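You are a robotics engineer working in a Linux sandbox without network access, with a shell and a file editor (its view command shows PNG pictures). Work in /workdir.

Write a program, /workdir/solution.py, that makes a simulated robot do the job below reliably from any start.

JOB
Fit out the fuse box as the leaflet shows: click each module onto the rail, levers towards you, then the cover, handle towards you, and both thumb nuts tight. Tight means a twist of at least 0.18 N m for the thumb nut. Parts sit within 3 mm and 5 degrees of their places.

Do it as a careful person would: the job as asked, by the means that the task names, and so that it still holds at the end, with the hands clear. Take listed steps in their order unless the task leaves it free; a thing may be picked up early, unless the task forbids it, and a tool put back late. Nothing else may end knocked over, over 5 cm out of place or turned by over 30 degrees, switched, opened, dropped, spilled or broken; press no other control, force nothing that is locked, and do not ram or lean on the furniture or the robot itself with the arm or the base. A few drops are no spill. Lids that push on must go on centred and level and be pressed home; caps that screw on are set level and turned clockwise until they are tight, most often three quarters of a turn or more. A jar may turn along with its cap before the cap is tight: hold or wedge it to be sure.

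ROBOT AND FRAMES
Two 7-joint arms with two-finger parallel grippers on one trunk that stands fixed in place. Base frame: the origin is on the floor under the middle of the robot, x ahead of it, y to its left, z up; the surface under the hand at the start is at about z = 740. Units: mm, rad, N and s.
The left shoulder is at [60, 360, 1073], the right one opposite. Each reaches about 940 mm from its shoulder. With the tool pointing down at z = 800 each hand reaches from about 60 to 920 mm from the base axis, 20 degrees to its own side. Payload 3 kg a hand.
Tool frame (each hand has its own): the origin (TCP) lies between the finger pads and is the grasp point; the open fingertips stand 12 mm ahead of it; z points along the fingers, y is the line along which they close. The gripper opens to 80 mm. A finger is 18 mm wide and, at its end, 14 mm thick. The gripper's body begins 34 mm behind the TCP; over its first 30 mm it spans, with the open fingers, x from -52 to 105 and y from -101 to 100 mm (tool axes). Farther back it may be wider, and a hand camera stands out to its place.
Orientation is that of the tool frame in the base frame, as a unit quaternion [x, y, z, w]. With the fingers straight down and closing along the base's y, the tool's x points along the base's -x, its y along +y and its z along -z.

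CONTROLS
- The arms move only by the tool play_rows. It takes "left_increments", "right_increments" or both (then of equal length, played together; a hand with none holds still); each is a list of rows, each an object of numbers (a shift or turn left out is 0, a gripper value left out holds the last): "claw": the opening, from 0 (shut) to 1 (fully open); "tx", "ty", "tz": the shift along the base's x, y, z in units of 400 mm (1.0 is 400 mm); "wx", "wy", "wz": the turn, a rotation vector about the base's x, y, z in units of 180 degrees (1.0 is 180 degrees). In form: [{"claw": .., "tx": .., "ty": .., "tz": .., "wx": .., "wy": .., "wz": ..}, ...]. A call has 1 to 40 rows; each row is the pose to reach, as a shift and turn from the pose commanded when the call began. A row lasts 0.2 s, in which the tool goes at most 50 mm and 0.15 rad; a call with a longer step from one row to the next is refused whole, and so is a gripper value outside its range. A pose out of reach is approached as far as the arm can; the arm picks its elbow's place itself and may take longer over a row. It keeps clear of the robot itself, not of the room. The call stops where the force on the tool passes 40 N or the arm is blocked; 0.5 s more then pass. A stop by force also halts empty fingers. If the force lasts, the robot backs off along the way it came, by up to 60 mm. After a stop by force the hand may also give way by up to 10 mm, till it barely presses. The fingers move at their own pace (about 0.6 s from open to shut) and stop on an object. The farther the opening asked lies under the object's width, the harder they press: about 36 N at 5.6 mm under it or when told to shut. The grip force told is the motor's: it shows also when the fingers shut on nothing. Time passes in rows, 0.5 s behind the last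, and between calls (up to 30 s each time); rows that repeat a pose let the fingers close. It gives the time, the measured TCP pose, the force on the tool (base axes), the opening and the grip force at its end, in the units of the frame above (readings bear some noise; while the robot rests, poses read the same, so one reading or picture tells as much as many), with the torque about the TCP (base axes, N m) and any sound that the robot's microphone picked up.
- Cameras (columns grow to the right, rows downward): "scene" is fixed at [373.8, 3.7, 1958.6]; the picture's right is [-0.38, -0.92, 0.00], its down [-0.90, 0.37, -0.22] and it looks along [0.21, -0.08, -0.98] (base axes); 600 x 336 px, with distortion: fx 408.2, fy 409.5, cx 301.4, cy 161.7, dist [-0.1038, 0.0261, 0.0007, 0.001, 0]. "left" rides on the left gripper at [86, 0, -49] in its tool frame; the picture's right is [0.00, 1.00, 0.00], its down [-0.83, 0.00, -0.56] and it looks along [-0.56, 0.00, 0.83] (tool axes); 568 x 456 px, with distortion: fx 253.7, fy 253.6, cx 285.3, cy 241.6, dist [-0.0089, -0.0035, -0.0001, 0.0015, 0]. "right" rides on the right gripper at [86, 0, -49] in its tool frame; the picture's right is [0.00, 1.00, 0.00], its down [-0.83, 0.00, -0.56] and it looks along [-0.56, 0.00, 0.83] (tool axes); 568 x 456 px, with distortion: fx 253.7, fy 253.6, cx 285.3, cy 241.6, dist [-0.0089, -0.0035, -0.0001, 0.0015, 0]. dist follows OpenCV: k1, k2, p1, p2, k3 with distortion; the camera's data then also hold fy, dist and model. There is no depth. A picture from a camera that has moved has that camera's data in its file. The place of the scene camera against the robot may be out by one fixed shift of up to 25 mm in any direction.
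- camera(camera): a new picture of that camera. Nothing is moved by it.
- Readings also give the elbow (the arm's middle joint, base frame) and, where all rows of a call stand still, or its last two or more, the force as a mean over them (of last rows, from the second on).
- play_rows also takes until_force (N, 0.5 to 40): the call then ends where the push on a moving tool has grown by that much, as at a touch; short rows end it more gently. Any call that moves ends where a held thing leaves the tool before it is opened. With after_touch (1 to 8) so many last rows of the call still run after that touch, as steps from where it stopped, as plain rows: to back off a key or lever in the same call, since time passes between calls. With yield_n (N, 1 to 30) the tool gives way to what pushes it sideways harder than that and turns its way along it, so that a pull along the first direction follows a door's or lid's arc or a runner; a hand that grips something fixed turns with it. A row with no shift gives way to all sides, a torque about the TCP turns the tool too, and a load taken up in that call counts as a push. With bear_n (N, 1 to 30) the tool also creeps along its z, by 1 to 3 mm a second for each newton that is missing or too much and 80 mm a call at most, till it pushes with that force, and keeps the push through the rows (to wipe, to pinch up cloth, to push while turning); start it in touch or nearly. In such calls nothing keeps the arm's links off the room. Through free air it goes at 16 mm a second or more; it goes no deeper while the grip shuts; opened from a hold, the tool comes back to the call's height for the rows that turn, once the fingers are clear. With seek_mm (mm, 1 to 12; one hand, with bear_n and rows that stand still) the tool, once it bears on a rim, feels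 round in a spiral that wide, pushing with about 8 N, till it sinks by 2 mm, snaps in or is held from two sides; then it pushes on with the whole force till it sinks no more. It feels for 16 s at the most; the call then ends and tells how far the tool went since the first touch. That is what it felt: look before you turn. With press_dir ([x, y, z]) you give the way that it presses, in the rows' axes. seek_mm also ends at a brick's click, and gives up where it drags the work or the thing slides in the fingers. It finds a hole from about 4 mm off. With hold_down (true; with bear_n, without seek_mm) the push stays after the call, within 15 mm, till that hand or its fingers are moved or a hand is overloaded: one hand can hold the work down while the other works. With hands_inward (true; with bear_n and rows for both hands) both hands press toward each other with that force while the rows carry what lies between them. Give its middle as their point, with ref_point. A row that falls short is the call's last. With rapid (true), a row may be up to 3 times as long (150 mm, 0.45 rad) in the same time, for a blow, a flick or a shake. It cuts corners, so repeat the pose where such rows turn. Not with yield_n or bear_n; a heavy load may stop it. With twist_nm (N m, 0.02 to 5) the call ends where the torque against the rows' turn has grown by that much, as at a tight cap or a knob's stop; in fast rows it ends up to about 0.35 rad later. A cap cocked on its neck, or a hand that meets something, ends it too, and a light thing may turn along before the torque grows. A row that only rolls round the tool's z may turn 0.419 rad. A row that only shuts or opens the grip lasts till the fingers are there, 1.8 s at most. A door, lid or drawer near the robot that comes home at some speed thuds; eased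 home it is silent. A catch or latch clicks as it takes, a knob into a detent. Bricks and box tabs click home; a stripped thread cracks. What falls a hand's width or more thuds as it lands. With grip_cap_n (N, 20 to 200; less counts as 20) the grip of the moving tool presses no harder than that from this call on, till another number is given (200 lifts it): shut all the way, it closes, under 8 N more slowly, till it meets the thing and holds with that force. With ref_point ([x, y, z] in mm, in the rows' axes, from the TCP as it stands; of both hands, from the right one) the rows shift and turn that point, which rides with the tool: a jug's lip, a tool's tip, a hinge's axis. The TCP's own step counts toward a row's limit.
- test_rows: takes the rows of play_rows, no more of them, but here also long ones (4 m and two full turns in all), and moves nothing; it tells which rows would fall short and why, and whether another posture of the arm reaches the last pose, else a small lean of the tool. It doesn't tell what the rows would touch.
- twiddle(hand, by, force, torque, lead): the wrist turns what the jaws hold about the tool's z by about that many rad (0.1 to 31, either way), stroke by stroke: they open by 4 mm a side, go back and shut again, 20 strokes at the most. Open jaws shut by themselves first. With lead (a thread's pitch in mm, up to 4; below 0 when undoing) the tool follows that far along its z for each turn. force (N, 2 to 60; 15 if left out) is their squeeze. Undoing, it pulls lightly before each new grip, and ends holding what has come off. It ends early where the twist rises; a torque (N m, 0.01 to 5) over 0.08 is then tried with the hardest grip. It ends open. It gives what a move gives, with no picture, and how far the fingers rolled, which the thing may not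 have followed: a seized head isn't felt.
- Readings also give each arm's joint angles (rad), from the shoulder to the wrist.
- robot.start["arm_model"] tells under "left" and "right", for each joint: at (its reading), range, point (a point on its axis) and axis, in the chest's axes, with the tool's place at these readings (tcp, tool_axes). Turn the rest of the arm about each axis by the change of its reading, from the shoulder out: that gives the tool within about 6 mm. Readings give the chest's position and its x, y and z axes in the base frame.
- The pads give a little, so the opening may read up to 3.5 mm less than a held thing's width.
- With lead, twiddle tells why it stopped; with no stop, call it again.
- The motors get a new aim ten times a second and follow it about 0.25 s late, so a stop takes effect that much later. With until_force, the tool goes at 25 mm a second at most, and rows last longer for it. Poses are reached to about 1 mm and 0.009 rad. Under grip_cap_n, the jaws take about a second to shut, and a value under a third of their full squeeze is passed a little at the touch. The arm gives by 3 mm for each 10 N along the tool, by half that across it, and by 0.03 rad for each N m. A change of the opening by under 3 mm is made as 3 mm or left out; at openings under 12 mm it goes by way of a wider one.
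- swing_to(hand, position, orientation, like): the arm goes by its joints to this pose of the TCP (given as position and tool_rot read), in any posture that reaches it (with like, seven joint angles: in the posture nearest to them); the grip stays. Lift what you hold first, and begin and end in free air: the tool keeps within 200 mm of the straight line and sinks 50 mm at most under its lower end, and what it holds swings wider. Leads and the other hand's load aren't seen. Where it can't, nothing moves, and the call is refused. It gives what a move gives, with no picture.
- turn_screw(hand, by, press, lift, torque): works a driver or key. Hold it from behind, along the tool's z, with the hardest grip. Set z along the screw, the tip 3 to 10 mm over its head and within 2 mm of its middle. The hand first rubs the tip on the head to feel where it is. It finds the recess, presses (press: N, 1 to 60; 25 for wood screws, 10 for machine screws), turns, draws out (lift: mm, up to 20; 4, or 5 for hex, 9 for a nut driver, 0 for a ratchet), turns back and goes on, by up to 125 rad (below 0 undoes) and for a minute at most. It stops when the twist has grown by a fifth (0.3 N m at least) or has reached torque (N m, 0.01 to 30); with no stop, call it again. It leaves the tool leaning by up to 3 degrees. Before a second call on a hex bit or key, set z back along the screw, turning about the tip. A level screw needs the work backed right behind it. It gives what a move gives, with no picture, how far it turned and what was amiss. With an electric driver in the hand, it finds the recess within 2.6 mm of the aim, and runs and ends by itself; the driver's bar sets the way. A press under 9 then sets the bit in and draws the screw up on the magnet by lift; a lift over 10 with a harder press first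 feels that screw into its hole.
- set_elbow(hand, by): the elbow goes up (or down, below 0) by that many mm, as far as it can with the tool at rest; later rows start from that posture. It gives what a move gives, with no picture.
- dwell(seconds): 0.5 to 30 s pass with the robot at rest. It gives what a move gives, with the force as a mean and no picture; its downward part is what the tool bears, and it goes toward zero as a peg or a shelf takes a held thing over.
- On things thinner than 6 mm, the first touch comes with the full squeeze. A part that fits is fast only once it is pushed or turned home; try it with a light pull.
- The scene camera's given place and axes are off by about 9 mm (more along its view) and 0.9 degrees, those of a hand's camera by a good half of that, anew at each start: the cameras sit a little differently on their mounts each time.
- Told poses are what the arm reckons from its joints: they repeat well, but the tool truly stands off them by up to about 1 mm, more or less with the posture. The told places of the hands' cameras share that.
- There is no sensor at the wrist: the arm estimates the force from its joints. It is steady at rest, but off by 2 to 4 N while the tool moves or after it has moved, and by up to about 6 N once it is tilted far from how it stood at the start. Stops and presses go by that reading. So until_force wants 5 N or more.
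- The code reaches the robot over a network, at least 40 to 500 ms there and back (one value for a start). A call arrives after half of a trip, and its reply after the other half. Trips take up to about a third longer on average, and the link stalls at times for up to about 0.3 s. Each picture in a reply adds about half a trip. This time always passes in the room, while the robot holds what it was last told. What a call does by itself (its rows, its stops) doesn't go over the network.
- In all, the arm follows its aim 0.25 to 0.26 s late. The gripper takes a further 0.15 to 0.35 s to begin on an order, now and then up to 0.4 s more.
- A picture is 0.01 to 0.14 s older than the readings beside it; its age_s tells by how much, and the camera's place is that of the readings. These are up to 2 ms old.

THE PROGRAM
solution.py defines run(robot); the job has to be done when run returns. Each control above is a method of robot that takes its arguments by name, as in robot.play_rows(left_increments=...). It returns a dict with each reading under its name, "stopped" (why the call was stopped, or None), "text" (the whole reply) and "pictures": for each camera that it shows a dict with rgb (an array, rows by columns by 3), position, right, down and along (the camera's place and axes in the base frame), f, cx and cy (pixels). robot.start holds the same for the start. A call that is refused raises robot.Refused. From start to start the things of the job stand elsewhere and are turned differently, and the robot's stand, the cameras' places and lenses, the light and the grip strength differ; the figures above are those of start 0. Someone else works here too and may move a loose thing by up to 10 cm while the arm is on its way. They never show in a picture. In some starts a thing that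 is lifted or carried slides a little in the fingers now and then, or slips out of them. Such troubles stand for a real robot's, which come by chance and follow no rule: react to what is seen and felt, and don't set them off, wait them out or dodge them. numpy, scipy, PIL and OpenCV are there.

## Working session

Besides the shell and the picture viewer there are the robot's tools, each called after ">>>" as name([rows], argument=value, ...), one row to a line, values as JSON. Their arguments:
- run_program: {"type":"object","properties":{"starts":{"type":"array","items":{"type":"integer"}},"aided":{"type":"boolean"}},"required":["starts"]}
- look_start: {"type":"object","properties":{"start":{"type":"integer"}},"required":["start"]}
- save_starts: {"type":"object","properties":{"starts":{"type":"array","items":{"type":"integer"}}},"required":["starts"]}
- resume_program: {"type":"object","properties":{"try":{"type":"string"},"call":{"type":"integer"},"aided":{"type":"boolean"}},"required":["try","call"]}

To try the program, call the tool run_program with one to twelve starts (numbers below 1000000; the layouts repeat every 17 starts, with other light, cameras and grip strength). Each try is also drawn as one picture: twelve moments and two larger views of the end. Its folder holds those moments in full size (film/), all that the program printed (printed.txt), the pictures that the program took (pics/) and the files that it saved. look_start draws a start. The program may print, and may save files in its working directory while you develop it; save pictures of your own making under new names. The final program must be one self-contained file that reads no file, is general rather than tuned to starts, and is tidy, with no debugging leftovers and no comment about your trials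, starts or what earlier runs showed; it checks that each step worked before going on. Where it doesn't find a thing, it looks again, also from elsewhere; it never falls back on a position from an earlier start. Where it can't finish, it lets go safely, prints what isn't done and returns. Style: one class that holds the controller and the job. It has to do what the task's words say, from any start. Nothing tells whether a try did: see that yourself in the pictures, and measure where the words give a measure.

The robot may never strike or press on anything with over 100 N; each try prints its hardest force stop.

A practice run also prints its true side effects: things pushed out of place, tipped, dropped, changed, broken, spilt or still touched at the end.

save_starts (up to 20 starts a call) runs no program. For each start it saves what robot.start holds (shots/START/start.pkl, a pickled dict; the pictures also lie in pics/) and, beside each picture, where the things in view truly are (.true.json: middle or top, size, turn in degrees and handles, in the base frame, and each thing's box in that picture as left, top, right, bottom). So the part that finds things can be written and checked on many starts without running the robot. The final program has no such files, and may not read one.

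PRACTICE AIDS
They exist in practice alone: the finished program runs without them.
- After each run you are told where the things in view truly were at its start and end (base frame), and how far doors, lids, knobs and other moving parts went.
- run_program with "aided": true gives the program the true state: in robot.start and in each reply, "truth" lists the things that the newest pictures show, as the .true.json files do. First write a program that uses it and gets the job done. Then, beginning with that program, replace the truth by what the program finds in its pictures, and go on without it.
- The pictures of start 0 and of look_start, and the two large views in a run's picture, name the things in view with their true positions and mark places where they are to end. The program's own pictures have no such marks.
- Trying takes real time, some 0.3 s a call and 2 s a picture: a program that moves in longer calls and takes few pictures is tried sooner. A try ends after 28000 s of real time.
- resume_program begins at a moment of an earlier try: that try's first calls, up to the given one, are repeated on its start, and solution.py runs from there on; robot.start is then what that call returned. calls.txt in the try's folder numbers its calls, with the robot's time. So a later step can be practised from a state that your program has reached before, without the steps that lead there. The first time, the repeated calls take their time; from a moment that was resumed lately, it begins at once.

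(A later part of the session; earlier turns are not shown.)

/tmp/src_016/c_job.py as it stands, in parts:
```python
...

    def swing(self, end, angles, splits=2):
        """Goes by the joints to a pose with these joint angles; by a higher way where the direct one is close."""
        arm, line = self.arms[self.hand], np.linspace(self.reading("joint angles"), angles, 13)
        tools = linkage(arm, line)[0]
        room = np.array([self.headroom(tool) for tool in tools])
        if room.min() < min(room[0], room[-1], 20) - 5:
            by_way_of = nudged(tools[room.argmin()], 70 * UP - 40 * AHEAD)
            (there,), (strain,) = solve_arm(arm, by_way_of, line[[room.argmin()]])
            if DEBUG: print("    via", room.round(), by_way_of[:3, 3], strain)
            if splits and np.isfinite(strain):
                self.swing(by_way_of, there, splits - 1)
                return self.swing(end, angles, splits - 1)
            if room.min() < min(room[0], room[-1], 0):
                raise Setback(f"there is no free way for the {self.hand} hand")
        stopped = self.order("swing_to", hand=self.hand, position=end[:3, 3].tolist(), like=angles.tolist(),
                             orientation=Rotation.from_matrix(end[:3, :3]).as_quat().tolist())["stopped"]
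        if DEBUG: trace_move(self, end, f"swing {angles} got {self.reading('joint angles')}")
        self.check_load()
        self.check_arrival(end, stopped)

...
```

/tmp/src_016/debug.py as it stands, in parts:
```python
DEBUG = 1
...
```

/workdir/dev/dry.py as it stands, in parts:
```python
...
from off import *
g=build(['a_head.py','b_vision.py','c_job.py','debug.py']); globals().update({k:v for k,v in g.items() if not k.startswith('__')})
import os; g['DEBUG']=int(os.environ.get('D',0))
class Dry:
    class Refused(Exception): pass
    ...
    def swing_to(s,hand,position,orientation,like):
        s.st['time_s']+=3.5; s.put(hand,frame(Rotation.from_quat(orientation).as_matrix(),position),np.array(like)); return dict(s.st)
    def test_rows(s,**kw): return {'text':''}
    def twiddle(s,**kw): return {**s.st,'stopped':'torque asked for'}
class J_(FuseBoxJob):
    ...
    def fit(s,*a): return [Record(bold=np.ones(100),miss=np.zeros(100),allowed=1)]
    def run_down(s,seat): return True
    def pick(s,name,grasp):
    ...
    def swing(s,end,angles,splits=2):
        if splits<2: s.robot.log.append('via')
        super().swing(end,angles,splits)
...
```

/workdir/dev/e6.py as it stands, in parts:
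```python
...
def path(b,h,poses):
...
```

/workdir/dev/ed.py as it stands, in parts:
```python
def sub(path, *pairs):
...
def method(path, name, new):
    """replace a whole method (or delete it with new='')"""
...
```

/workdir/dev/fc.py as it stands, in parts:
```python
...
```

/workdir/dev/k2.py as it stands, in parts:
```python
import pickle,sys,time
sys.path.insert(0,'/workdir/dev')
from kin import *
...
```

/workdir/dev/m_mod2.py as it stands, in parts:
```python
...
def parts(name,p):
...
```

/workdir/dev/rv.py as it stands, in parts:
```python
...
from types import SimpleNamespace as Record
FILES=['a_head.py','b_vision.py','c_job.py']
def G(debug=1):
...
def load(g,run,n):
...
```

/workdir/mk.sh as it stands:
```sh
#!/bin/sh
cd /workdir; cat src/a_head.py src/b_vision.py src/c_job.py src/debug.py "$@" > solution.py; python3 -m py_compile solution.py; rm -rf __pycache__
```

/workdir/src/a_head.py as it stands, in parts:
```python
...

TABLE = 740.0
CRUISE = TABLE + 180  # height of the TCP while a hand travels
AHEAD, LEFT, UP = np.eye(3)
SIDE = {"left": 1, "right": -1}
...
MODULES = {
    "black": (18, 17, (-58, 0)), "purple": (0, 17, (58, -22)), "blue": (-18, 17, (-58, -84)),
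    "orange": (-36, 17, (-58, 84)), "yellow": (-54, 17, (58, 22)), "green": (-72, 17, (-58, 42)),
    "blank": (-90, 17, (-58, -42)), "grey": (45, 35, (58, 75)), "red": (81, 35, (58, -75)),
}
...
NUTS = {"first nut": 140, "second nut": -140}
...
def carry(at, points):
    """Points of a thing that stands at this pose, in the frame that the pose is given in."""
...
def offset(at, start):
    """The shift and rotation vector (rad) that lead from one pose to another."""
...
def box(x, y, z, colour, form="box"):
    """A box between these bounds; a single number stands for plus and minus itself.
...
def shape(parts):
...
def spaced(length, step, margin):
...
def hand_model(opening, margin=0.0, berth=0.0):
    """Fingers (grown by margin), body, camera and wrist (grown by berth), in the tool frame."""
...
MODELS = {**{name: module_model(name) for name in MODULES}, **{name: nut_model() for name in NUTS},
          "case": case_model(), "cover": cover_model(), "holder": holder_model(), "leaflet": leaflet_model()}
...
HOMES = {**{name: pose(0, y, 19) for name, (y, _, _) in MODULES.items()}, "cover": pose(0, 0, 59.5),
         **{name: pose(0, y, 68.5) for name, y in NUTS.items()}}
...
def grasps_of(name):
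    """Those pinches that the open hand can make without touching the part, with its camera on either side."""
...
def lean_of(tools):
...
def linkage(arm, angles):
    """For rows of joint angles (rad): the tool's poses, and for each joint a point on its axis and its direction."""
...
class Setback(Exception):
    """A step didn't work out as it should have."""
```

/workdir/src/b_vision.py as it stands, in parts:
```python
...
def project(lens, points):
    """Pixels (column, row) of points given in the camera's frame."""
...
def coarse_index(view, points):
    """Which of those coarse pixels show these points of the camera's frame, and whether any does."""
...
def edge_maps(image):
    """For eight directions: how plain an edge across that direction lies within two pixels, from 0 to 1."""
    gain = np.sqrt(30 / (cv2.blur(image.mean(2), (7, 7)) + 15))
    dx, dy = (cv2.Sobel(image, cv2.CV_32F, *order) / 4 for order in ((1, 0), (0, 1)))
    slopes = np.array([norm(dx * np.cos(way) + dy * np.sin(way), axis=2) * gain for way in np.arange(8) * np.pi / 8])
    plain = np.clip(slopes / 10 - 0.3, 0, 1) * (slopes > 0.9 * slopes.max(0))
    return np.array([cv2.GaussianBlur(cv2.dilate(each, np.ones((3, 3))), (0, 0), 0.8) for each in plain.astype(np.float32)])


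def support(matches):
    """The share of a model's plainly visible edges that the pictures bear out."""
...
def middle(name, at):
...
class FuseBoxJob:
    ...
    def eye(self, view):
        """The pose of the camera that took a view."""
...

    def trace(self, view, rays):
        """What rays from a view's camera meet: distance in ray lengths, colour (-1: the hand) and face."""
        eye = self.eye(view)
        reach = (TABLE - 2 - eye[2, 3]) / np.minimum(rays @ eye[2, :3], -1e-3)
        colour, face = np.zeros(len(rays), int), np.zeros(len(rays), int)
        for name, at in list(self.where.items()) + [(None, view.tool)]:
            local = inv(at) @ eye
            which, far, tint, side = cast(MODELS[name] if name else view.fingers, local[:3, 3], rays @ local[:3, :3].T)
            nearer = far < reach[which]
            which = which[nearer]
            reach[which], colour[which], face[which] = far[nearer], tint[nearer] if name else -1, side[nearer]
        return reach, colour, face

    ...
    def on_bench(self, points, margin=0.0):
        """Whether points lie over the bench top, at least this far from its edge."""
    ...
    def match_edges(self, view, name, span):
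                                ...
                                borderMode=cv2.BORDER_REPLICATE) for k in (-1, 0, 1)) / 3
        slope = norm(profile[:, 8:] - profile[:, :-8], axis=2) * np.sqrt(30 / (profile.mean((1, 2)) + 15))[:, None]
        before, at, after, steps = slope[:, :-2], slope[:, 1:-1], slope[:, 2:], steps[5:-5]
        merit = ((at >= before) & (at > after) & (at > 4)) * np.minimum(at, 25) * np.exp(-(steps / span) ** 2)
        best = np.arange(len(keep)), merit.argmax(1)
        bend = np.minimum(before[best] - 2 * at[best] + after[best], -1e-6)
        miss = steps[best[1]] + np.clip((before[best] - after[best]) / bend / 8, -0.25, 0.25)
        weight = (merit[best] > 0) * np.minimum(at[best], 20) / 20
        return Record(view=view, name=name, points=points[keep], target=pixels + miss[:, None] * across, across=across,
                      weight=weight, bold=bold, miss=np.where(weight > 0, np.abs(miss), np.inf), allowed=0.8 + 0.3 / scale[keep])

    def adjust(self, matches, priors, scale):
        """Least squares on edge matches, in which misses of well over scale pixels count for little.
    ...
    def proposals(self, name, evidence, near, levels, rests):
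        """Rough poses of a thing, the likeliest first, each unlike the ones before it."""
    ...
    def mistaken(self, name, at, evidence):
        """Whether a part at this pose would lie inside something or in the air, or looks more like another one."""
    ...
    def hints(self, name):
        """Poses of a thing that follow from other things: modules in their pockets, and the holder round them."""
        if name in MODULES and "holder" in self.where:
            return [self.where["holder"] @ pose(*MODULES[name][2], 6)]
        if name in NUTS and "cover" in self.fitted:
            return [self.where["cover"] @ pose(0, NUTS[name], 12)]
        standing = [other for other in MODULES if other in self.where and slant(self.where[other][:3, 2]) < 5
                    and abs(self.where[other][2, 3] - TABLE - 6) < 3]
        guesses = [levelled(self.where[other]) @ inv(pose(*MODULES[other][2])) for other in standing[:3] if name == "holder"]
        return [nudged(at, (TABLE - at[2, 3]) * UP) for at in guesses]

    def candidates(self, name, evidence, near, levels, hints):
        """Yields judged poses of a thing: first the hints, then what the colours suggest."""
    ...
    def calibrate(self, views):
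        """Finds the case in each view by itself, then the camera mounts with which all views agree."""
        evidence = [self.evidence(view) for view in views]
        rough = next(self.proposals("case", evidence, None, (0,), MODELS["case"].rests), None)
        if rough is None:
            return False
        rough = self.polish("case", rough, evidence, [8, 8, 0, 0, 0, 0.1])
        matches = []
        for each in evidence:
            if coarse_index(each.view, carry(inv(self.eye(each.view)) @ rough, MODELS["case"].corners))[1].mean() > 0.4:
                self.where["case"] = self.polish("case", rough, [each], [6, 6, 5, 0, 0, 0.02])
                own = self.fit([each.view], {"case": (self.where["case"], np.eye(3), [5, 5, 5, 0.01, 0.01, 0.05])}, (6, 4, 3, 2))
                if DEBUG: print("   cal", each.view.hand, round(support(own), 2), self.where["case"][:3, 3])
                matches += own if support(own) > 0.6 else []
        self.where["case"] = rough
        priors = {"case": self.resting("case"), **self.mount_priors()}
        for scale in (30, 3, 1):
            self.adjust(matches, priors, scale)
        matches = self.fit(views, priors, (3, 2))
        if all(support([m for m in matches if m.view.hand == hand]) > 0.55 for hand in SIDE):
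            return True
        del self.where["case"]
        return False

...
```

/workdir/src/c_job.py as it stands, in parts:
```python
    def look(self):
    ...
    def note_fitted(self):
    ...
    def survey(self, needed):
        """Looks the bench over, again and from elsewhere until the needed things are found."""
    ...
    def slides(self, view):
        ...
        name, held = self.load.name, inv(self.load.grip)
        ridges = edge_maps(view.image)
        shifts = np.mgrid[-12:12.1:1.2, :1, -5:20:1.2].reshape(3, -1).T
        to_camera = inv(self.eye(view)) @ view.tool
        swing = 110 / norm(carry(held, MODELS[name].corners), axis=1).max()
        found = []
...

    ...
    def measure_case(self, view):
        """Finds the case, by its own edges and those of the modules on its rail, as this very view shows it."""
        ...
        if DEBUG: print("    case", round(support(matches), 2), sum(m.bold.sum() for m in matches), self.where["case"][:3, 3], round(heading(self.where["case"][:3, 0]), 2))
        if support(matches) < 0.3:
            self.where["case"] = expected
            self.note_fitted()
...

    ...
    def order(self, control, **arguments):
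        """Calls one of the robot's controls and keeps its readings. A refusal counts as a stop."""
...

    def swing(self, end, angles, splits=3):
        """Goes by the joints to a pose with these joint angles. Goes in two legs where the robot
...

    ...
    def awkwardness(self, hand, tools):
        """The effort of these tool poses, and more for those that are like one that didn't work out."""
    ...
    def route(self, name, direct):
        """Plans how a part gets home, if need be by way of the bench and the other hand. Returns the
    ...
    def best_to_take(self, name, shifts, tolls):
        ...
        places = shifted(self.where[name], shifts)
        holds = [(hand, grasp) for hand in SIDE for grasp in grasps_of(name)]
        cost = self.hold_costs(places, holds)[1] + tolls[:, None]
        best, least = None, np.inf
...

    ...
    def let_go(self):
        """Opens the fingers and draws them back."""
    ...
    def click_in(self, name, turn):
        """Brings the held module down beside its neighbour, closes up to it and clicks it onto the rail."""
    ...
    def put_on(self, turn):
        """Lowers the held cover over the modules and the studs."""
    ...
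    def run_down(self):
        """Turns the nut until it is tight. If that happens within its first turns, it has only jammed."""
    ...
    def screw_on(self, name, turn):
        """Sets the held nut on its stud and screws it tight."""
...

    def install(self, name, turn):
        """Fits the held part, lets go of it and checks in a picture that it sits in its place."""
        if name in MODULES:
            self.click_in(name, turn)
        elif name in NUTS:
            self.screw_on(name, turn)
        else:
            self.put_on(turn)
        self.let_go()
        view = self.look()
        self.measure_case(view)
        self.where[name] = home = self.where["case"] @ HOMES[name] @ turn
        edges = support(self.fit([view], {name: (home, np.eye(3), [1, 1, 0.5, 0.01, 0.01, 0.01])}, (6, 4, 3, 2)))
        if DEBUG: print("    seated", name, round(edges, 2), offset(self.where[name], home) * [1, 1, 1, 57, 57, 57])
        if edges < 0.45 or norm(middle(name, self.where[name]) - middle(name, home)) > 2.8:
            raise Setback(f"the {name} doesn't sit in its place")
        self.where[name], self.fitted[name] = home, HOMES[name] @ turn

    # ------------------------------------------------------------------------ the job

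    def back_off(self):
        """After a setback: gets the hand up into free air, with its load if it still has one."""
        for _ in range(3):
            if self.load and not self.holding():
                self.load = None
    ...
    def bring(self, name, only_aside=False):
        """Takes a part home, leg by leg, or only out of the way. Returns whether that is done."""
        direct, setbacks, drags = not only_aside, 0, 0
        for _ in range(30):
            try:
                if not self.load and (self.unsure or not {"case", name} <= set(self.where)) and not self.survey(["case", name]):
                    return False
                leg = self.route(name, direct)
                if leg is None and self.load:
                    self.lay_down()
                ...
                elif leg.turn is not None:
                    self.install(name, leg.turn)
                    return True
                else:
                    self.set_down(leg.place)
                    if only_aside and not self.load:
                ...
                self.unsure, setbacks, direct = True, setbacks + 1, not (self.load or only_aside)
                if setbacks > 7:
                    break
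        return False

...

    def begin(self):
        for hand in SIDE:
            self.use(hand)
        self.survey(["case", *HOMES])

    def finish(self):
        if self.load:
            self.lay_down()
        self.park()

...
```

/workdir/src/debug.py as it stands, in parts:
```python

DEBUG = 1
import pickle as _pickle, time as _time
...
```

```bash
cd /workdir; cat > /tmp/e4.py <<'E'
import sys; sys.path.insert(0,'/workdir/dev')
from ed import *
method('c_job.py','install','''
    def install(self, name, turn):
        if name in MODULES:
            self.click_in(name, turn)
        elif name in NUTS:
            self.screw_on(name, turn)
        else:
            self.put_on(turn)

    def astray(self, name, turn):
        """How far the middle of a part is from where it belongs."""
        return norm(middle(name, self.where[name]) - middle(name, self.where["case"] @ HOMES[name] @ turn))

    def inspect(self, name, turn):
        """Lets go of the part just fitted and checks in a picture that it sits in its place."""
        self.let_go()
        view = self.look()
        self.measure_case(view)
        self.where[name] = home = self.where["case"] @ HOMES[name] @ turn
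        matches = self.fit([view], {name: (home, np.eye(3), [1, 1, 0.5, 0.01, 0.01, 0.01])}, (6, 4, 3, 2))
        if DEBUG: print("    seated", name, matches and np.mean(matches[0].miss < matches[0].allowed).round(2), offset(self.where[name], home) * [1, 1, 1, 57, 57, 57])
        if not matches or np.mean(matches[0].miss < matches[0].allowed) < 0.68 or self.astray(name, turn) > 2.3:
            raise Setback(f"the {name} isn't seen in its place")
''')
sub('c_job.py',
('''        direct, setbacks, drags = not only_aside, 0, 0
''','''        direct, setbacks, drags = not only_aside, 0, 0
        installed = None  # the turn with which the part has just been fitted
'''),
('''                leg = self.route(name, direct)
''','''                if installed is not None and self.astray(name, installed) < 2.6:
                    self.fitted[name] = HOMES[name] @ installed
                    self.note_fitted()
                    return True
                leg, installed = self.route(name, direct), None
'''),
('''                    self.install(name, leg.turn)
                    return True
''','''                    self.install(name, leg.turn)
                    installed = leg.turn
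                    self.inspect(name, installed)
'''),
('''        if support(matches) < 0.3:
            self.where["case"] = expected''','''        if support(matches) < (0.3 if "cover" in self.fitted else 0.5):
            self.where["case"] = expected'''),
)
E
python3 /tmp/e4.py; cd dev; python3 - <<'E'
s=open('dry.py').read()
s=s.replace('''        s.st['time_s']+=3.5;''','''        T=linkage(s.arms[hand],np.linspace(s.st[hand+'_joint angles'],like,20))[0]
        if s.J.load and lean_of(T).max()>8 and sum(norm(offset(a,b)[3:]) for a,b in zip(T,T[1:]))>3: s.log.append('REFUSED'); raise s.Refused('no way')
        s.st['stopped']=None
        s.st['time_s']+=3.5;''')
s=s.replace('''    def test_rows(''','''    def dwell(s,**kw): return dict(s.st)
    def test_rows(''')
s=s.replace('def run_down(s,seat): return True','def run_down(s): return True').replace('splits=2','splits=3').replace('splits<2','splits<3')
open('dry.py','w').write(s)
E
export OMP_NUM_THREADS=1 OPENBLAS_NUM_THREADS=1; (python3 dry.py 17 18 19 20 21 22 23 24 25 > /tmp/d1 2>&1 &) ; python3 dry.py 26 27 28 29 30 31 32 33 > /tmp/d2 2>&1; sleep 45; cat /tmp/d1 /tmp/d2
```

```text
The fuse box is fitted out.
0 cpu 36 sim 538 bla:r45/0 pur:l45/0 pur:r45/0 blu:r45/0 ora:r45/12 yel:l45/0 yel:r45/0 gre:r45/0 bla:l45/0 bla:l45/13 via via bla:r45/0 gre:l45/13 REFUSED via via gre:r45/0 red:l45/1 cov:r14/0 fir:r25/0 sec:r25/0
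The fuse box is fitted out.
1 cpu 31 sim 509 bla:l45/1 pur:l45/1 blu:l45/2 ora:l45/0 yel:l45/2 gre:l45/1 bla:r45/13 via via bla:r45/0 DRAG gre:l46/13 gre:l45/52 REFUSED via via gre:l45/0 red:l45/1 cov:r14/0 fir:r25/0 fir:l25/0 sec:r25/0
The fuse box is fitted out.
2 cpu 35 sim 570 bla:l45/1 pur:l45/1 blu:l45/0 ora:l45/0 yel:l45/1 yel:r45/0 gre:l45/0 gre:r45/0 bla:l45/1 bla:r45/0 DRAG gre:l46/13 gre:l45/52 REFUSED via via gre:l45/0 red:l45/13 via via red:l45/0 cov:r14/0 fir:r25/0 sec:r25/0
The fuse box is fitted out.
3 cpu 33 sim 640 bla:l45/2 bla:r45/0 pur:l45/1 pur:r45/0 blu:r45/12 ora:l45/1 ora:r45/0 yel:l45/1 yel:r45/0 gre:l45/0 gre:r45/0 bla:r45/13 via via bla:r45/0 gre:l45/52 via via gre:r45/0 red:l45/1 cov:r14/0 fir:r25/0 fir:l25/0 sec:r25/0
The fuse box is fitted out.
4 cpu 39 sim 668 bla:l45/0 pur:l17/25 pur:l45/12 blu:l45/12 ora:l45/12 ora:r45/12 yel:l17/52 REFUSED via via REFUSED via via yel:r45/0 gre:l45/13 gre:r45/0 bla:l45/13 via via bla:r45/0 gre:l45/52 REFUSED via via gre:l45/0 red:l35/26 red:l45/0 cov:r14/38 via via via via via via cov:r14/0 fir:r25/0 fir:l25/0 sec:r25/0
The fuse box is fitted out.
5 cpu 25 sim 558 bla:r45/2 pur:l45/0 pur:r45/0 blu:r45/1 ora:r45/1 yel:l45/2 yel:r45/0 gre:r45/0 DRAG bla:l45/14 via via bla:r45/0 gre:l45/29 via via gre:r45/0 red:l45/10 via via red:l45/0 cov:r14/0 via via fir:r25/0 sec:r25/0
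The fuse box is fitted out.
6 cpu 35 sim 678 bla:l45/1 bla:r45/0 pur:l45/0 pur:r45/0 blu:r45/1 ora:l45/1 ora:r45/0 yel:l45/0 yel:r45/0 gre:l45/0 gre:r45/0 bla:r45/12 gre:l46/26 REFUSED via via gre:l45/52 via via gre:r45/12 red:l45/12 cov:r14/38 via via via via via via cov:r14/0 fir:r25/0 fir:l25/0 sec:r25/0
The fuse box is fitted out.
7 cpu 22 sim 515 bla:l45/2 pur:l45/1 blu:l45/3 ora:l45/3 yel:l45/2 gre:l45/1 bla:l45/0 bla:l45/13 via via bla:r45/0 gre:l45/13 via via gre:l45/0 red:l46/13 red:l45/52 via via red:l45/0 cov:r14/0 fir:r25/0 sec:r25/0
The fuse box is fitted out.
8 cpu 31 sim 634 bla:r45/0 pur:l45/1 pur:r45/0 blu:r45/0 ora:r45/12 yel:l45/0 yel:r45/0 gre:r45/0 bla:l46/0 bla:l45/13 via via bla:r45/0 gre:l46/13 gre:l45/52 REFUSED via via gre:r45/0 red:l45/46 via REFUSED via via via red:r45/0 cov:r14/0 fir:r25/0 sec:l25/12 sec:r25/0
The fuse box is fitted out.
9 cpu 49 sim 664 bla:l45/1 bla:r45/0 pur:l45/25 REFUSED via via pur:r45/0 blu:r45/1 ora:l45/2 ora:r45/0 yel:l45/12 yel:r45/0 gre:l45/0 gre:r45/0 bla:r45/13 via via bla:r45/0 gre:l46/13 gre:l45/52 REFUSED via via gre:r45/0 red:l35/26 via via red:r45/0 cov:r14/12 fir:r25/0 sec:r25/0
The fuse box is fitted out.
10 cpu 25 sim 467 bla:l45/1 pur:l45/1 blu:l45/1 ora:l45/2 yel:l45/2 gre:l45/1 bla:l45/13 via via bla:r45/0 gre:l45/13 gre:l45/52 via via gre:l45/0 red:l45/0 cov:r14/0 fir:l25/0 sec:r25/0
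The fuse box is fitted out.
11 cpu 36 sim 574 bla:l45/0 pur:l45/1 blu:l45/1 blu:r45/0 ora:l45/1 ora:r45/0 yel:l45/1 yel:r45/0 gre:l45/0 gre:r45/0 bla:r45/13 via via bla:r45/0 via via gre:l45/52 REFUSED via via gre:l45/0 red:l45/1 cov:r14/0 fir:l25/0 sec:r25/0
The fuse box is fitted out.
12 cpu 42 sim 699 bla:r45/0 pur:l45/0 pur:r45/0 blu:r45/0 ora:l45/0 ora:r45/0 yel:l45/0 yel:r45/0 gre:l45/0 gre:r45/0 bla:l45/13 via via bla:r45/0 DRAG gre:l46/13 gre:l45/52 REFUSED via via gre:r45/0 DRAG red:l46/34 red:l45/52 via via red:r45/0 cov:r14/0 fir:r25/0 sec:r25/0
The fuse box is fitted out.
13 cpu 27 sim 479 bla:l45/0 pur:l45/0 blu:l45/1 ora:l45/0 yel:l45/1 gre:l45/0 bla:r45/0 bla:r45/13 via REFUSED via via via bla:r45/0 via via gre:l45/52 via REFUSED via via via gre:l45/0 red:l45/0 cov:r14/0 fir:l25/0 sec:r25/0
The fuse box is fitted out.
14 cpu 40 sim 740 bla:l45/0 bla:r45/0 pur:l45/12 REFUSED via via pur:r45/0 blu:l45/0 blu:r45/0 ora:l45/1 ora:r45/0 yel:l45/12 yel:r45/0 gre:l45/0 gre:r45/0 bla:l45/13 bla:l45/13 via via bla:r45/0 gre:l45/12 red:l45/13 REFUSED via via red:l45/52 via via red:l45/12 cov:r14/12 via via fir:r25/0 fir:l25/0 sec:r25/0
The fuse box is fitted out.
15 cpu 28 sim 619 bla:r45/1 pur:l45/0 pur:r45/0 blu:r45/1 ora:l45/1 ora:r45/0 yel:l45/0 yel:r45/0 gre:r45/1 bla:r45/13 via via bla:r45/0 gre:l45/13 via via gre:r45/0 DRAG red:l46/13 red:l45/52 via via red:r45/0 cov:r14/0 via via fir:r25/0 sec:r25/0
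The fuse box is fitted out.
16 cpu 16 sim 393 bla:r45/1 pur:r45/1 blu:r45/0 ora:r45/1 yel:r45/0 gre:r45/0 bla:r45/0 gre:l45/26 via via gre:r45/0 red:r45/0 cov:r14/0 fir:r25/0 sec:r25/0
```

```bash
cd /workdir; for d in runs/008* runs/009* runs/016*; do echo $d $(ls -l --time-style=+%T $d/pics | awk 'NR>1{print $6}' | sort | sed -n '1p;$p' | tr '\n' ' ') $(stat -c %y $d/film.png | cut -c12-19) $(stat -c %y $d/solution.py | cut -c12-19); done; cat dev/tm.py
```

```text
runs/008_start17 00:00:00 00:00:00 00:00:00 07:37:16
runs/008_start18 00:00:00 00:00:00 00:00:00 07:38:04
runs/008_start19 00:00:00 00:00:00 00:00:00 07:36:28
runs/008_start20 00:00:00 00:00:00 00:00:00 07:36:27
runs/008_start21 00:00:00 00:00:00 00:00:00 07:36:27
runs/008_start22 00:00:00 00:00:00 00:00:00 07:37:17
runs/008_start23 00:00:00 00:00:00 00:00:00 07:37:16
runs/008_start24 00:00:00 00:00:00 00:00:00 07:36:27
runs/008_start25 00:00:00 00:00:00 00:00:00 07:37:15
runs/009_start26 00:00:00 00:00:00 00:00:00 07:42:04
runs/009_start27 00:00:00 00:00:00 00:00:00 07:42:59
runs/009_start28 00:00:00 00:00:00 00:00:00 07:42:53
runs/009_start29 00:00:00 00:00:00 00:00:00 07:42:06
runs/009_start30 00:00:00 00:00:00 00:00:00 07:42:06
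runs/009_start31 00:00:00 00:00:00 00:00:00 07:42:59
runs/009_start32 00:00:00 00:00:00 00:00:00 07:42:57
runs/009_start33 00:00:00 00:00:00 00:00:00 07:42:06
runs/016_start100 00:00:00 00:00:00 00:00:00 15:19:17
runs/016_start89 00:00:00 00:00:00 00:00:00 15:19:14
runs/016_start90 00:00:00 00:00:00 00:00:00 15:19:18
runs/016_start97 00:00:00 00:00:00 00:00:00 15:19:18
import sys,re,os,glob
for run in sys.argv[1:]:
    txt=open(f'/workdir/runs/{run}/printed.txt').read()
    L=[(int(a),float(t),int(c),os.path.getmtime(f'/workdir/runs/{run}/v{a}.pkl')) for a,t,c in re.findall(r'\[v(\d+)\].* t ([\d.]+) cpu (\d+)',txt)]
    print(run)
    last=L[0]
    for e in L[::12]+[L[-1]]:
        if e[1]>last[1]: print('  v',e[0],'sim',e[1],'cpu',e[2],'real',round(e[3]-L[0][3]),'ratio',round((e[3]-last[3])/(e[1]-last[1]),2))
        last=e
```

```bash
cd /workdir; cat > /tmp/e5.py <<'E'
import sys; sys.path.insert(0,'/workdir/dev')
from ed import *
sub('a_head.py',('''TABLE = 740.0
''','''TIME_LIMIT = 3600  # s, after which no new step is begun
TABLE = 740.0
'''))
sub('c_job.py',('''        for _ in range(30):
            try:
''','''        for _ in range(30):
            if setbacks > 7 or self.readings["time_s"] > TIME_LIMIT:
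                break
            try:
'''),('''                if setbacks > 7:
                    break
''',''))
E
python3 /tmp/e5.py; sed -i 's/^DEBUG = 1$/DEBUG = 1\nTIME_LIMIT = 2300/' src/debug.py
cat > mkfinal.sh <<'E'
#!/bin/sh
cd /workdir; cat src/a_head.py src/b_vision.py src/c_job.py | grep -v "if DEBUG" > solution.py; python3 -m py_compile solution.py; rm -rf __pycache__
E
chmod +x mkfinal.sh; ./mkfinal.sh; wc -l solution.py; awk 'length>120{print FILENAME":"NR": "length}' solution.py | wc -l; awk 'length>120{print NR": "$0}' solution.py; python3 -m pyflakes solution.py 2>&1 | head; python3 - <<'E'
import ast,re
s=open('/workdir/solution.py').read(); t=ast.parse(s)
for n in ast.walk(t):
    if isinstance(n,(ast.FunctionDef,ast.ClassDef)) and len(re.findall(r'\b'+n.name+r'\b',s))<2: print('unused',n.name)
E
```

```text
1674 solution.py
27
92:     return (norm(poses[..., :3, 3] - at[:3, 3], axis=-1) < 25) & ((poses[..., :3, :3] * at[:3, :3]).sum((-1, -2)) > 2.96)
137:             for angle, top in itertools.product(spaced(np.pi * size[0], min(step, size[0] / 3), 0) * 2 * np.pi, ends[2]):
244:     parts = [box(40, half, (6, 46), "white"), box(22.5, half, (46, 66), colour), box(22.5, half, (66, 68), colour, "bevel")]
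293:              box((-52, -30), 25, (-95, -52), "white"), box(55, 55, (-165, -126), "white"), box(70, 70, (-280, -165), "white")]
330: SPOTS = {**{name: [((0, s * thickness / 2, 26), s * LEFT) for s in (1, -1)] for name, (_, thickness, _) in MODULES.items()},
363:                 yield (0, aside, 49 + pad), AHEAD, (0, s, -c), 45, 13, abs(aside) / 50, abs(degrees) < 15 and abs(aside) < 4
365:                 yield (0, -np.sign(s) * (thickness / 2 - 3), 46 + (12 + 3 * abs(c)) / abs(s)), AHEAD, (0, s, -c), 45, 13, 1.5, False
431:     possible = (lean < 83) & (stretch < 717) & (stretch > 300) & (np.abs(roll) < 160) & (bend > -10) & (from_other_arm > 220)
579:     return np.array([cv2.GaussianBlur(cv2.dilate(each, np.ones((3, 3))), (0, 0), 0.8) for each in plain.astype(np.float32)])
673:             self.bench_colour[hand] = np.median(pixels[(tint > np.percentile(tint, 60)) & (tint < np.percentile(tint, 90))], 0)
716:                       weight=weight, bold=bold, miss=np.where(weight > 0, np.abs(miss), np.inf), allowed=0.8 + 0.3 / scale[keep])
889:         return Record(at=at, edges=edges, colours=colours.max(), mistaken=name in HOMES and self.mistaken(name, at, evidence))
899:         guesses = [levelled(self.where[other]) @ inv(pose(*MODULES[other][2])) for other in standing[:3] if name == "holder"]
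908:         proposed = (at for rests in groups for at in itertools.islice(self.proposals(name, evidence, near, levels, rests), 8))
912:             close = [each for each in close if coarse_index(each.view, carry(inv(self.eye(each.view)), corners))[1].mean() > 0.3][:6]
921:         least_edges, least_colours = (0.2 if name == "holder" else 0.68 if name in NUTS else 0.55), (0.18 if name in NUTS else 0.02)
923:         for count, each in enumerate(self.candidates(name, [self.evidence(view) for view in views], near, levels, hints)):
946:                 own = self.fit([each.view], {"case": (self.where["case"], np.eye(3), [5, 5, 5, 0.01, 0.01, 0.05])}, (6, 4, 3, 2))
1050:                 u, v = np.clip(np.rint(project(view.lens, seen)), 0, np.array(view.image.shape[1::-1]) - 1).astype(int).T
1114:         rows = [dict(zip(("tx", "ty", "tz", "wx", "wy", "wz"), (offset(at, start) / ([400] * 3 + [np.pi] * 3)).tolist()))
1147:         bodies = [(hand_model(80), tool)] + ([(MODELS[self.load.name], tool @ inv(self.load.grip))] if self.load else [])
1277:         holds = [(self.hand, self.load)] * bool(self.load) + [(hand, grasp) for hand in SIDE for grasp in grasps_of(name)]
1318:         ways = sorted(((self.awkwardness(hand, tool), hand, tool) for hand in SIDE for tool in tools), key=lambda way: way[0])
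1342:         free = (gaps > np.minimum(gaps[:, [len(cells) // 2]], 3) - 0.5).all(0) & self.on_bench(middle(name, at) + cells, 50)
1356:         ways = [(hand, tool, cells[path[:np.cumprod(serve[path]).sum()]]) for (hand, tool), serve in zip(presses, serves)]
1514:         stopped = self.order("twiddle", hand=self.hand, by=turn, force=15, torque=torque, lead=turn / abs(turn))["stopped"]
1596:                 if not self.load and (self.unsure or not {"case", name} <= set(self.where)) and not self.survey(["case", name]):
python3.13: No module named pyflakes
unused __init__
```

```bash
cd /workdir; cat > /tmp/e6.py <<'E'
import sys; sys.path.insert(0,'/workdir/dev')
from ed import *
sub('a_head.py',
('''    return (norm(poses[..., :3, 3] - at[:3, 3], axis=-1) < 25) & ((poses[..., :3, :3] * at[:3, :3]).sum((-1, -2)) > 2.96)
''','''    near = norm(poses[..., :3, 3] - at[:3, 3], axis=-1) < 25
    return near & ((poses[..., :3, :3] * at[:3, :3]).sum((-1, -2)) > 2.96)
'''),
('''            for angle, top in itertools.product(spaced(np.pi * size[0], min(step, size[0] / 3), 0) * 2 * np.pi, ends[2]):
''','''            angles = spaced(np.pi * size[0], min(step, size[0] / 3), 0) * 2 * np.pi
            for angle, top in itertools.product(angles, ends[2]):
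'''),
('''    parts = [box(40, half, (6, 46), "white"), box(22.5, half, (46, 66), colour), box(22.5, half, (66, 68), colour, "bevel")]
''','''    parts = [box(40, half, (6, 46), "white"), box(22.5, half, (46, 66), colour),
             box(22.5, half, (66, 68), colour, "bevel")]
'''),
('''box(55, 55, (-165, -126), "white"), box(70, 70, (-280, -165), "white")]''','''box(55, 55, (-165, -126), "white"),
             box(70, 70, (-280, -165), "white")]'''),
('''SPOTS = {**{name: [((0, s * thickness / 2, 26), s * LEFT) for s in (1, -1)] for name, (_, thickness, _) in MODULES.items()},
''','''SPOTS = {**{name: [((0, s * MODULES[name][1] / 2, 26), s * LEFT) for s in (1, -1)] for name in MODULES},
'''),
('''                yield (0, aside, 49 + pad), AHEAD, (0, s, -c), 45, 13, abs(aside) / 50, abs(degrees) < 15 and abs(aside) < 4
''','''                final = abs(degrees) < 15 and abs(aside) < 4
                yield (0, aside, 49 + pad), AHEAD, (0, s, -c), 45, 13, abs(aside) / 50, final
'''),
('''                yield (0, -np.sign(s) * (thickness / 2 - 3), 46 + (12 + 3 * abs(c)) / abs(s)), AHEAD, (0, s, -c), 45, 13, 1.5, False
''','''                point = 0, -np.sign(s) * (thickness / 2 - 3), 46 + (12 + 3 * abs(c)) / abs(s)
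                yield point, AHEAD, (0, s, -c), 45, 13, 1.5, False
'''),
('''    possible = (lean < 83) & (stretch < 717) & (stretch > 300) & (np.abs(roll) < 160) & (bend > -10) & (from_other_arm > 220)
''','''    possible = ((lean < 83) & (stretch < 717) & (stretch > 300) & (np.abs(roll) < 160) & (bend > -10)
                & (from_other_arm > 220))
'''),
)
sub('b_vision.py',
('''    plain = np.clip(slopes / 10 - 0.3, 0, 1) * (slopes > 0.9 * slopes.max(0))
    return np.array([cv2.GaussianBlur(cv2.dilate(each, np.ones((3, 3))), (0, 0), 0.8) for each in plain.astype(np.float32)])
''','''    plain = (np.clip(slopes / 10 - 0.3, 0, 1) * (slopes > 0.9 * slopes.max(0))).astype(np.float32)
    return np.array([cv2.GaussianBlur(cv2.dilate(each, np.ones((3, 3))), (0, 0), 0.8) for each in plain])
'''),
('''            self.bench_colour[hand] = np.median(pixels[(tint > np.percentile(tint, 60)) & (tint < np.percentile(tint, 90))], 0)
''','''            low, high = np.percentile(tint, (60, 90))
            self.bench_colour[hand] = np.median(pixels[(tint > low) & (tint < high)], 0)
'''),
('''        return Record(view=view, name=name, points=points[keep], target=pixels + miss[:, None] * across, across=across,
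                      weight=weight, bold=bold, miss=np.where(weight > 0, np.abs(miss), np.inf), allowed=0.8 + 0.3 / scale[keep])
''','''        return Record(view=view, name=name, points=points[keep], target=pixels + miss[:, None] * across,
                      across=across, weight=weight, bold=bold, miss=np.where(weight > 0, np.abs(miss), np.inf),
                      allowed=0.8 + 0.3 / scale[keep])
'''),
('''        return Record(at=at, edges=edges, colours=colours.max(), mistaken=name in HOMES and self.mistaken(name, at, evidence))
''','''        mistaken = name in HOMES and self.mistaken(name, at, evidence)
        return Record(at=at, edges=edges, colours=colours.max(), mistaken=mistaken)
'''),
('''        """Poses of a thing that follow from other things: modules in their pockets, and the holder round them."""
''','''        """Poses of a thing that follow from other things: modules in their pockets, a nut on its stud,
        and the holder round the modules that stand in it."""
'''),
('''        standing = [other for other in MODULES if other in self.where''','''        if name != "holder":
            return []
        standing = [other for other in MODULES if other in self.where'''),
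(''' for other in standing[:3] if name == "holder"]''',''' for other in standing[:3]]'''),
('''        proposed = (at for rests in groups for at in itertools.islice(self.proposals(name, evidence, near, levels, rests), 8))
''','''        proposed = (at for rests in groups
                    for at in itertools.islice(self.proposals(name, evidence, near, levels, rests), 8))
'''),
('''            close = [each for each in close if coarse_index(each.view, carry(inv(self.eye(each.view)), corners))[1].mean() > 0.3][:6]
''','''            close = [each for each in close if self.in_sight(each.view, corners) > 0.3][:6]
'''),
('''            if coarse_index(each.view, carry(inv(self.eye(each.view)) @ rough, MODELS["case"].corners))[1].mean() > 0.4:
''','''            if self.in_sight(each.view, carry(rough, MODELS["case"].corners)) > 0.4:
'''),
('''    def trace(self, view, rays):''','''    def in_sight(self, view, points):
        """The share of these points that lie within a view's picture."""
        return coarse_index(view, carry(inv(self.eye(view)), points))[1].mean()

    def trace(self, view, rays):'''),
('''        least_edges, least_colours = (0.2 if name == "holder" else 0.68 if name in NUTS else 0.55), (0.18 if name in NUTS else 0.02)
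''','''        least_edges, least_colours = (0.68, 0.18) if name in NUTS else (0.2 if name == "holder" else 0.55, 0.02)
        evidence = [self.evidence(view) for view in views]
'''),
('''self.candidates(name, [self.evidence(view) for view in views], near, levels, hints)''','''self.candidates(name, evidence, near, levels, hints)'''),
('''                own = self.fit([each.view], {"case": (self.where["case"], np.eye(3), [5, 5, 5, 0.01, 0.01, 0.05])}, (6, 4, 3, 2))
''','''                prior = self.where["case"], np.eye(3), [5, 5, 5, 0.01, 0.01, 0.05]
                own = self.fit([each.view], {"case": prior}, (6, 4, 3, 2))
'''),
)
sub('c_job.py',
('''                u, v = np.clip(np.rint(project(view.lens, seen)), 0, np.array(view.image.shape[1::-1]) - 1).astype(int).T
''','''                u, v = np.clip(np.rint(project(view.lens, seen)), 0, last_pixel).astype(int).T
'''),
('''        ridges = edge_maps(view.image)
''','''        ridges, last_pixel = edge_maps(view.image), np.array(view.image.shape[1::-1]) - 1
'''),
('''        rows = [dict(zip(("tx", "ty", "tz", "wx", "wy", "wz"), (offset(at, start) / ([400] * 3 + [np.pi] * 3)).tolist()))
                for at in poses]
''','''        """The arguments that make the hand at work go from a start through these poses."""
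        units = [400] * 3 + [np.pi] * 3
        rows = [dict(zip(("tx", "ty", "tz", "wx", "wy", "wz"), (offset(at, start) / units).tolist())) for at in poses]
'''),
('''        bodies = [(hand_model(80), tool)] + ([(MODELS[self.load.name], tool @ inv(self.load.grip))] if self.load else [])
''','''        bodies = [(hand_model(80), tool)]
        if self.load:
            bodies.append((MODELS[self.load.name], tool @ inv(self.load.grip)))
'''),
('''        holds = [(self.hand, self.load)] * bool(self.load) + [(hand, grasp) for hand in SIDE for grasp in grasps_of(name)]
''','''        holds = [(self.hand, self.load)] if self.load else []
        holds += itertools.product(SIDE, grasps_of(name))
'''),
('''        holds = [(hand, grasp) for hand in SIDE for grasp in grasps_of(name)]
        cost = self.hold''','''        holds = list(itertools.product(SIDE, grasps_of(name)))
        cost = self.hold'''),
('''        ways = sorted(((self.awkwardness(hand, tool), hand, tool) for hand in SIDE for tool in tools), key=lambda way: way[0])
''','''        ways = [(self.awkwardness(hand, tool), hand, tool) for hand in SIDE for tool in tools]
        ways.sort(key=lambda way: way[0])
'''),
('''        free = (gaps > np.minimum(gaps[:, [len(cells) // 2]], 3) - 0.5).all(0) & self.on_bench(middle(name, at) + cells, 50)
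''','''        free = (gaps > np.minimum(gaps[:, [len(cells) // 2]], 3) - 0.5).all(0)
        free &= self.on_bench(middle(name, at) + cells, 50)
'''),
('''        ways = [(hand, tool, cells[path[:np.cumprod(serve[path]).sum()]]) for (hand, tool), serve in zip(presses, serves)]
''','''        ways = [(*press, cells[path[:np.cumprod(serve[path]).sum()]]) for press, serve in zip(presses, serves)]
'''),
('''        stopped = self.order("twiddle", hand=self.hand, by=turn, force=15, torque=torque, lead=turn / abs(turn))["stopped"]
''','''        pitch = 1 if turn > 0 else -1
        stopped = self.order("twiddle", hand=self.hand, by=turn, force=15, torque=torque, lead=pitch)["stopped"]
'''),
('''                if not self.load and (self.unsure or not {"case", name} <= set(self.where)) and not self.survey(["case", name]):
''','''                known = not self.unsure and {"case", name} <= set(self.where)
                if not (known or self.load or self.survey(["case", name])):
'''),
('''    def install(self, name, turn):
''','''    def install(self, name, turn):
        """Fits the held part in the way of its kind."""
'''),
('''    def begin(self):
''','''    def begin(self):
        """Gets the hands out of each other's way and looks for all the parts."""
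'''),
('''    def finish(self):
''','''    def finish(self):
        """Puts down what is still held and takes the hand clear."""
'''),
)
E
python3 /tmp/e6.py; ./mkfinal.sh; awk 'length>120{print NR": "$0}' solution.py; cd dev; export OMP_NUM_THREADS=1 OPENBLAS_NUM_THREADS=1; (python3 dry.py 29 > /tmp/d1 2>&1 &); cat t5.py | head -30; python3 fc.py 016_start89; sleep 30; cat /tmp/d1
```

```text
from off import *
g=build(['a_head.py','b_vision.py','c_job.py']); globals().update({k:v for k,v in g.items() if not k.startswith('__')})
import os; g['DEBUG']=int(os.environ.get('D',0))
for k in map(int,sys.argv[1:]):
    t0=time.time(); P=pics(k); J=FuseBoxJob(Fake({})); V=[J.view_of(handof(d),d,d['state']) for d in P]
    G,_,_=pickle.load(open(f'/tmp/gt{k}.pkl','rb')); tours=[0]
    def tour(v):
        tours[0]+=1
        return V
    J.tour=tour
    ok=J.survey(['case',*HOMES])
    err={}
    for n,a in J.where.items():
        if n in NUTS: e=min(norm(a[:3,3]-G[q][:3,3]) for q in NUTS); r=slant(a[:3,2])
        else:
            e=norm(middle(n,a)-middle(n,G[n])); r=np.degrees(norm(offset(a,G[n])[3:]))
            if n=='blank': r=min(r,np.degrees(norm(offset(a@pose(yaw=180),G[n])[3:])))
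        if e>(1.5 if n!='leaflet' else 10) or r>2: err[n]=(round(float(e),1),round(float(r)))
    print(k,ok,tours,'missing',set(MODELS)-set(J.where),'err',err,'t',round(time.time()-t0),flush=True)
    pickle.dump((J.where,J.mount,J.bench,J.bench_colour),open(f'/tmp/est{k}.pkl','wb'))
016_start89 44 4 moved 0 [780.99   6.85 739.64]
    found assembly 0.83 0.68 [781.2   6.8 740. ] [-0.  0.  1.] 0 of 1
      t 2.0 True
016_start89 44 4 moved 1 [780.99   6.85 739.64]
    found assembly 0.83 0.68 [781.2   6.8 740. ] [-0. -0.  1.] 0 of 3
      t 3.3 True
```

```bash
cd /workdir/dev; export OMP_NUM_THREADS=1 OPENBLAS_NUM_THREADS=1; cat /tmp/d1; sed -i "s/J=FuseBoxJob(Fake({}))/J=FuseBoxJob(Fake(pickle.load(open('\/workdir\/shots\/4\/start.pkl','rb'))))/" t5.py; (python3 t5.py 21 23 26 > /tmp/d2 2>&1 &) ; python3 t5.py 31 17 25; sleep 10; cat /tmp/d2; cd ..; ./mk.sh
```

```text
The fuse box is fitted out.
12 cpu 40 sim 699 bla:r45/0 pur:l45/0 pur:r45/0 blu:r45/0 ora:l45/0 ora:r45/0 yel:l45/0 yel:r45/0 gre:l45/0 gre:r45/0 bla:l45/13 via via bla:r45/0 DRAG gre:l46/13 gre:l45/52 REFUSED via via gre:r45/0 DRAG red:l46/34 red:l45/52 via via red:r45/0 cov:r14/0 fir:r25/0 sec:r25/0
31 True [1] missing {'assembly'} err {} t 27
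17 True [1] missing {'assembly'} err {} t 37
25 True [1] missing {'assembly'} err {} t 40
21 True [1] missing {'assembly'} err {'first nut': (1.7, 0)} t 28
23 True [1] missing {'assembly'} err {} t 25
26 True [1] missing {'assembly'} err {} t 32
```

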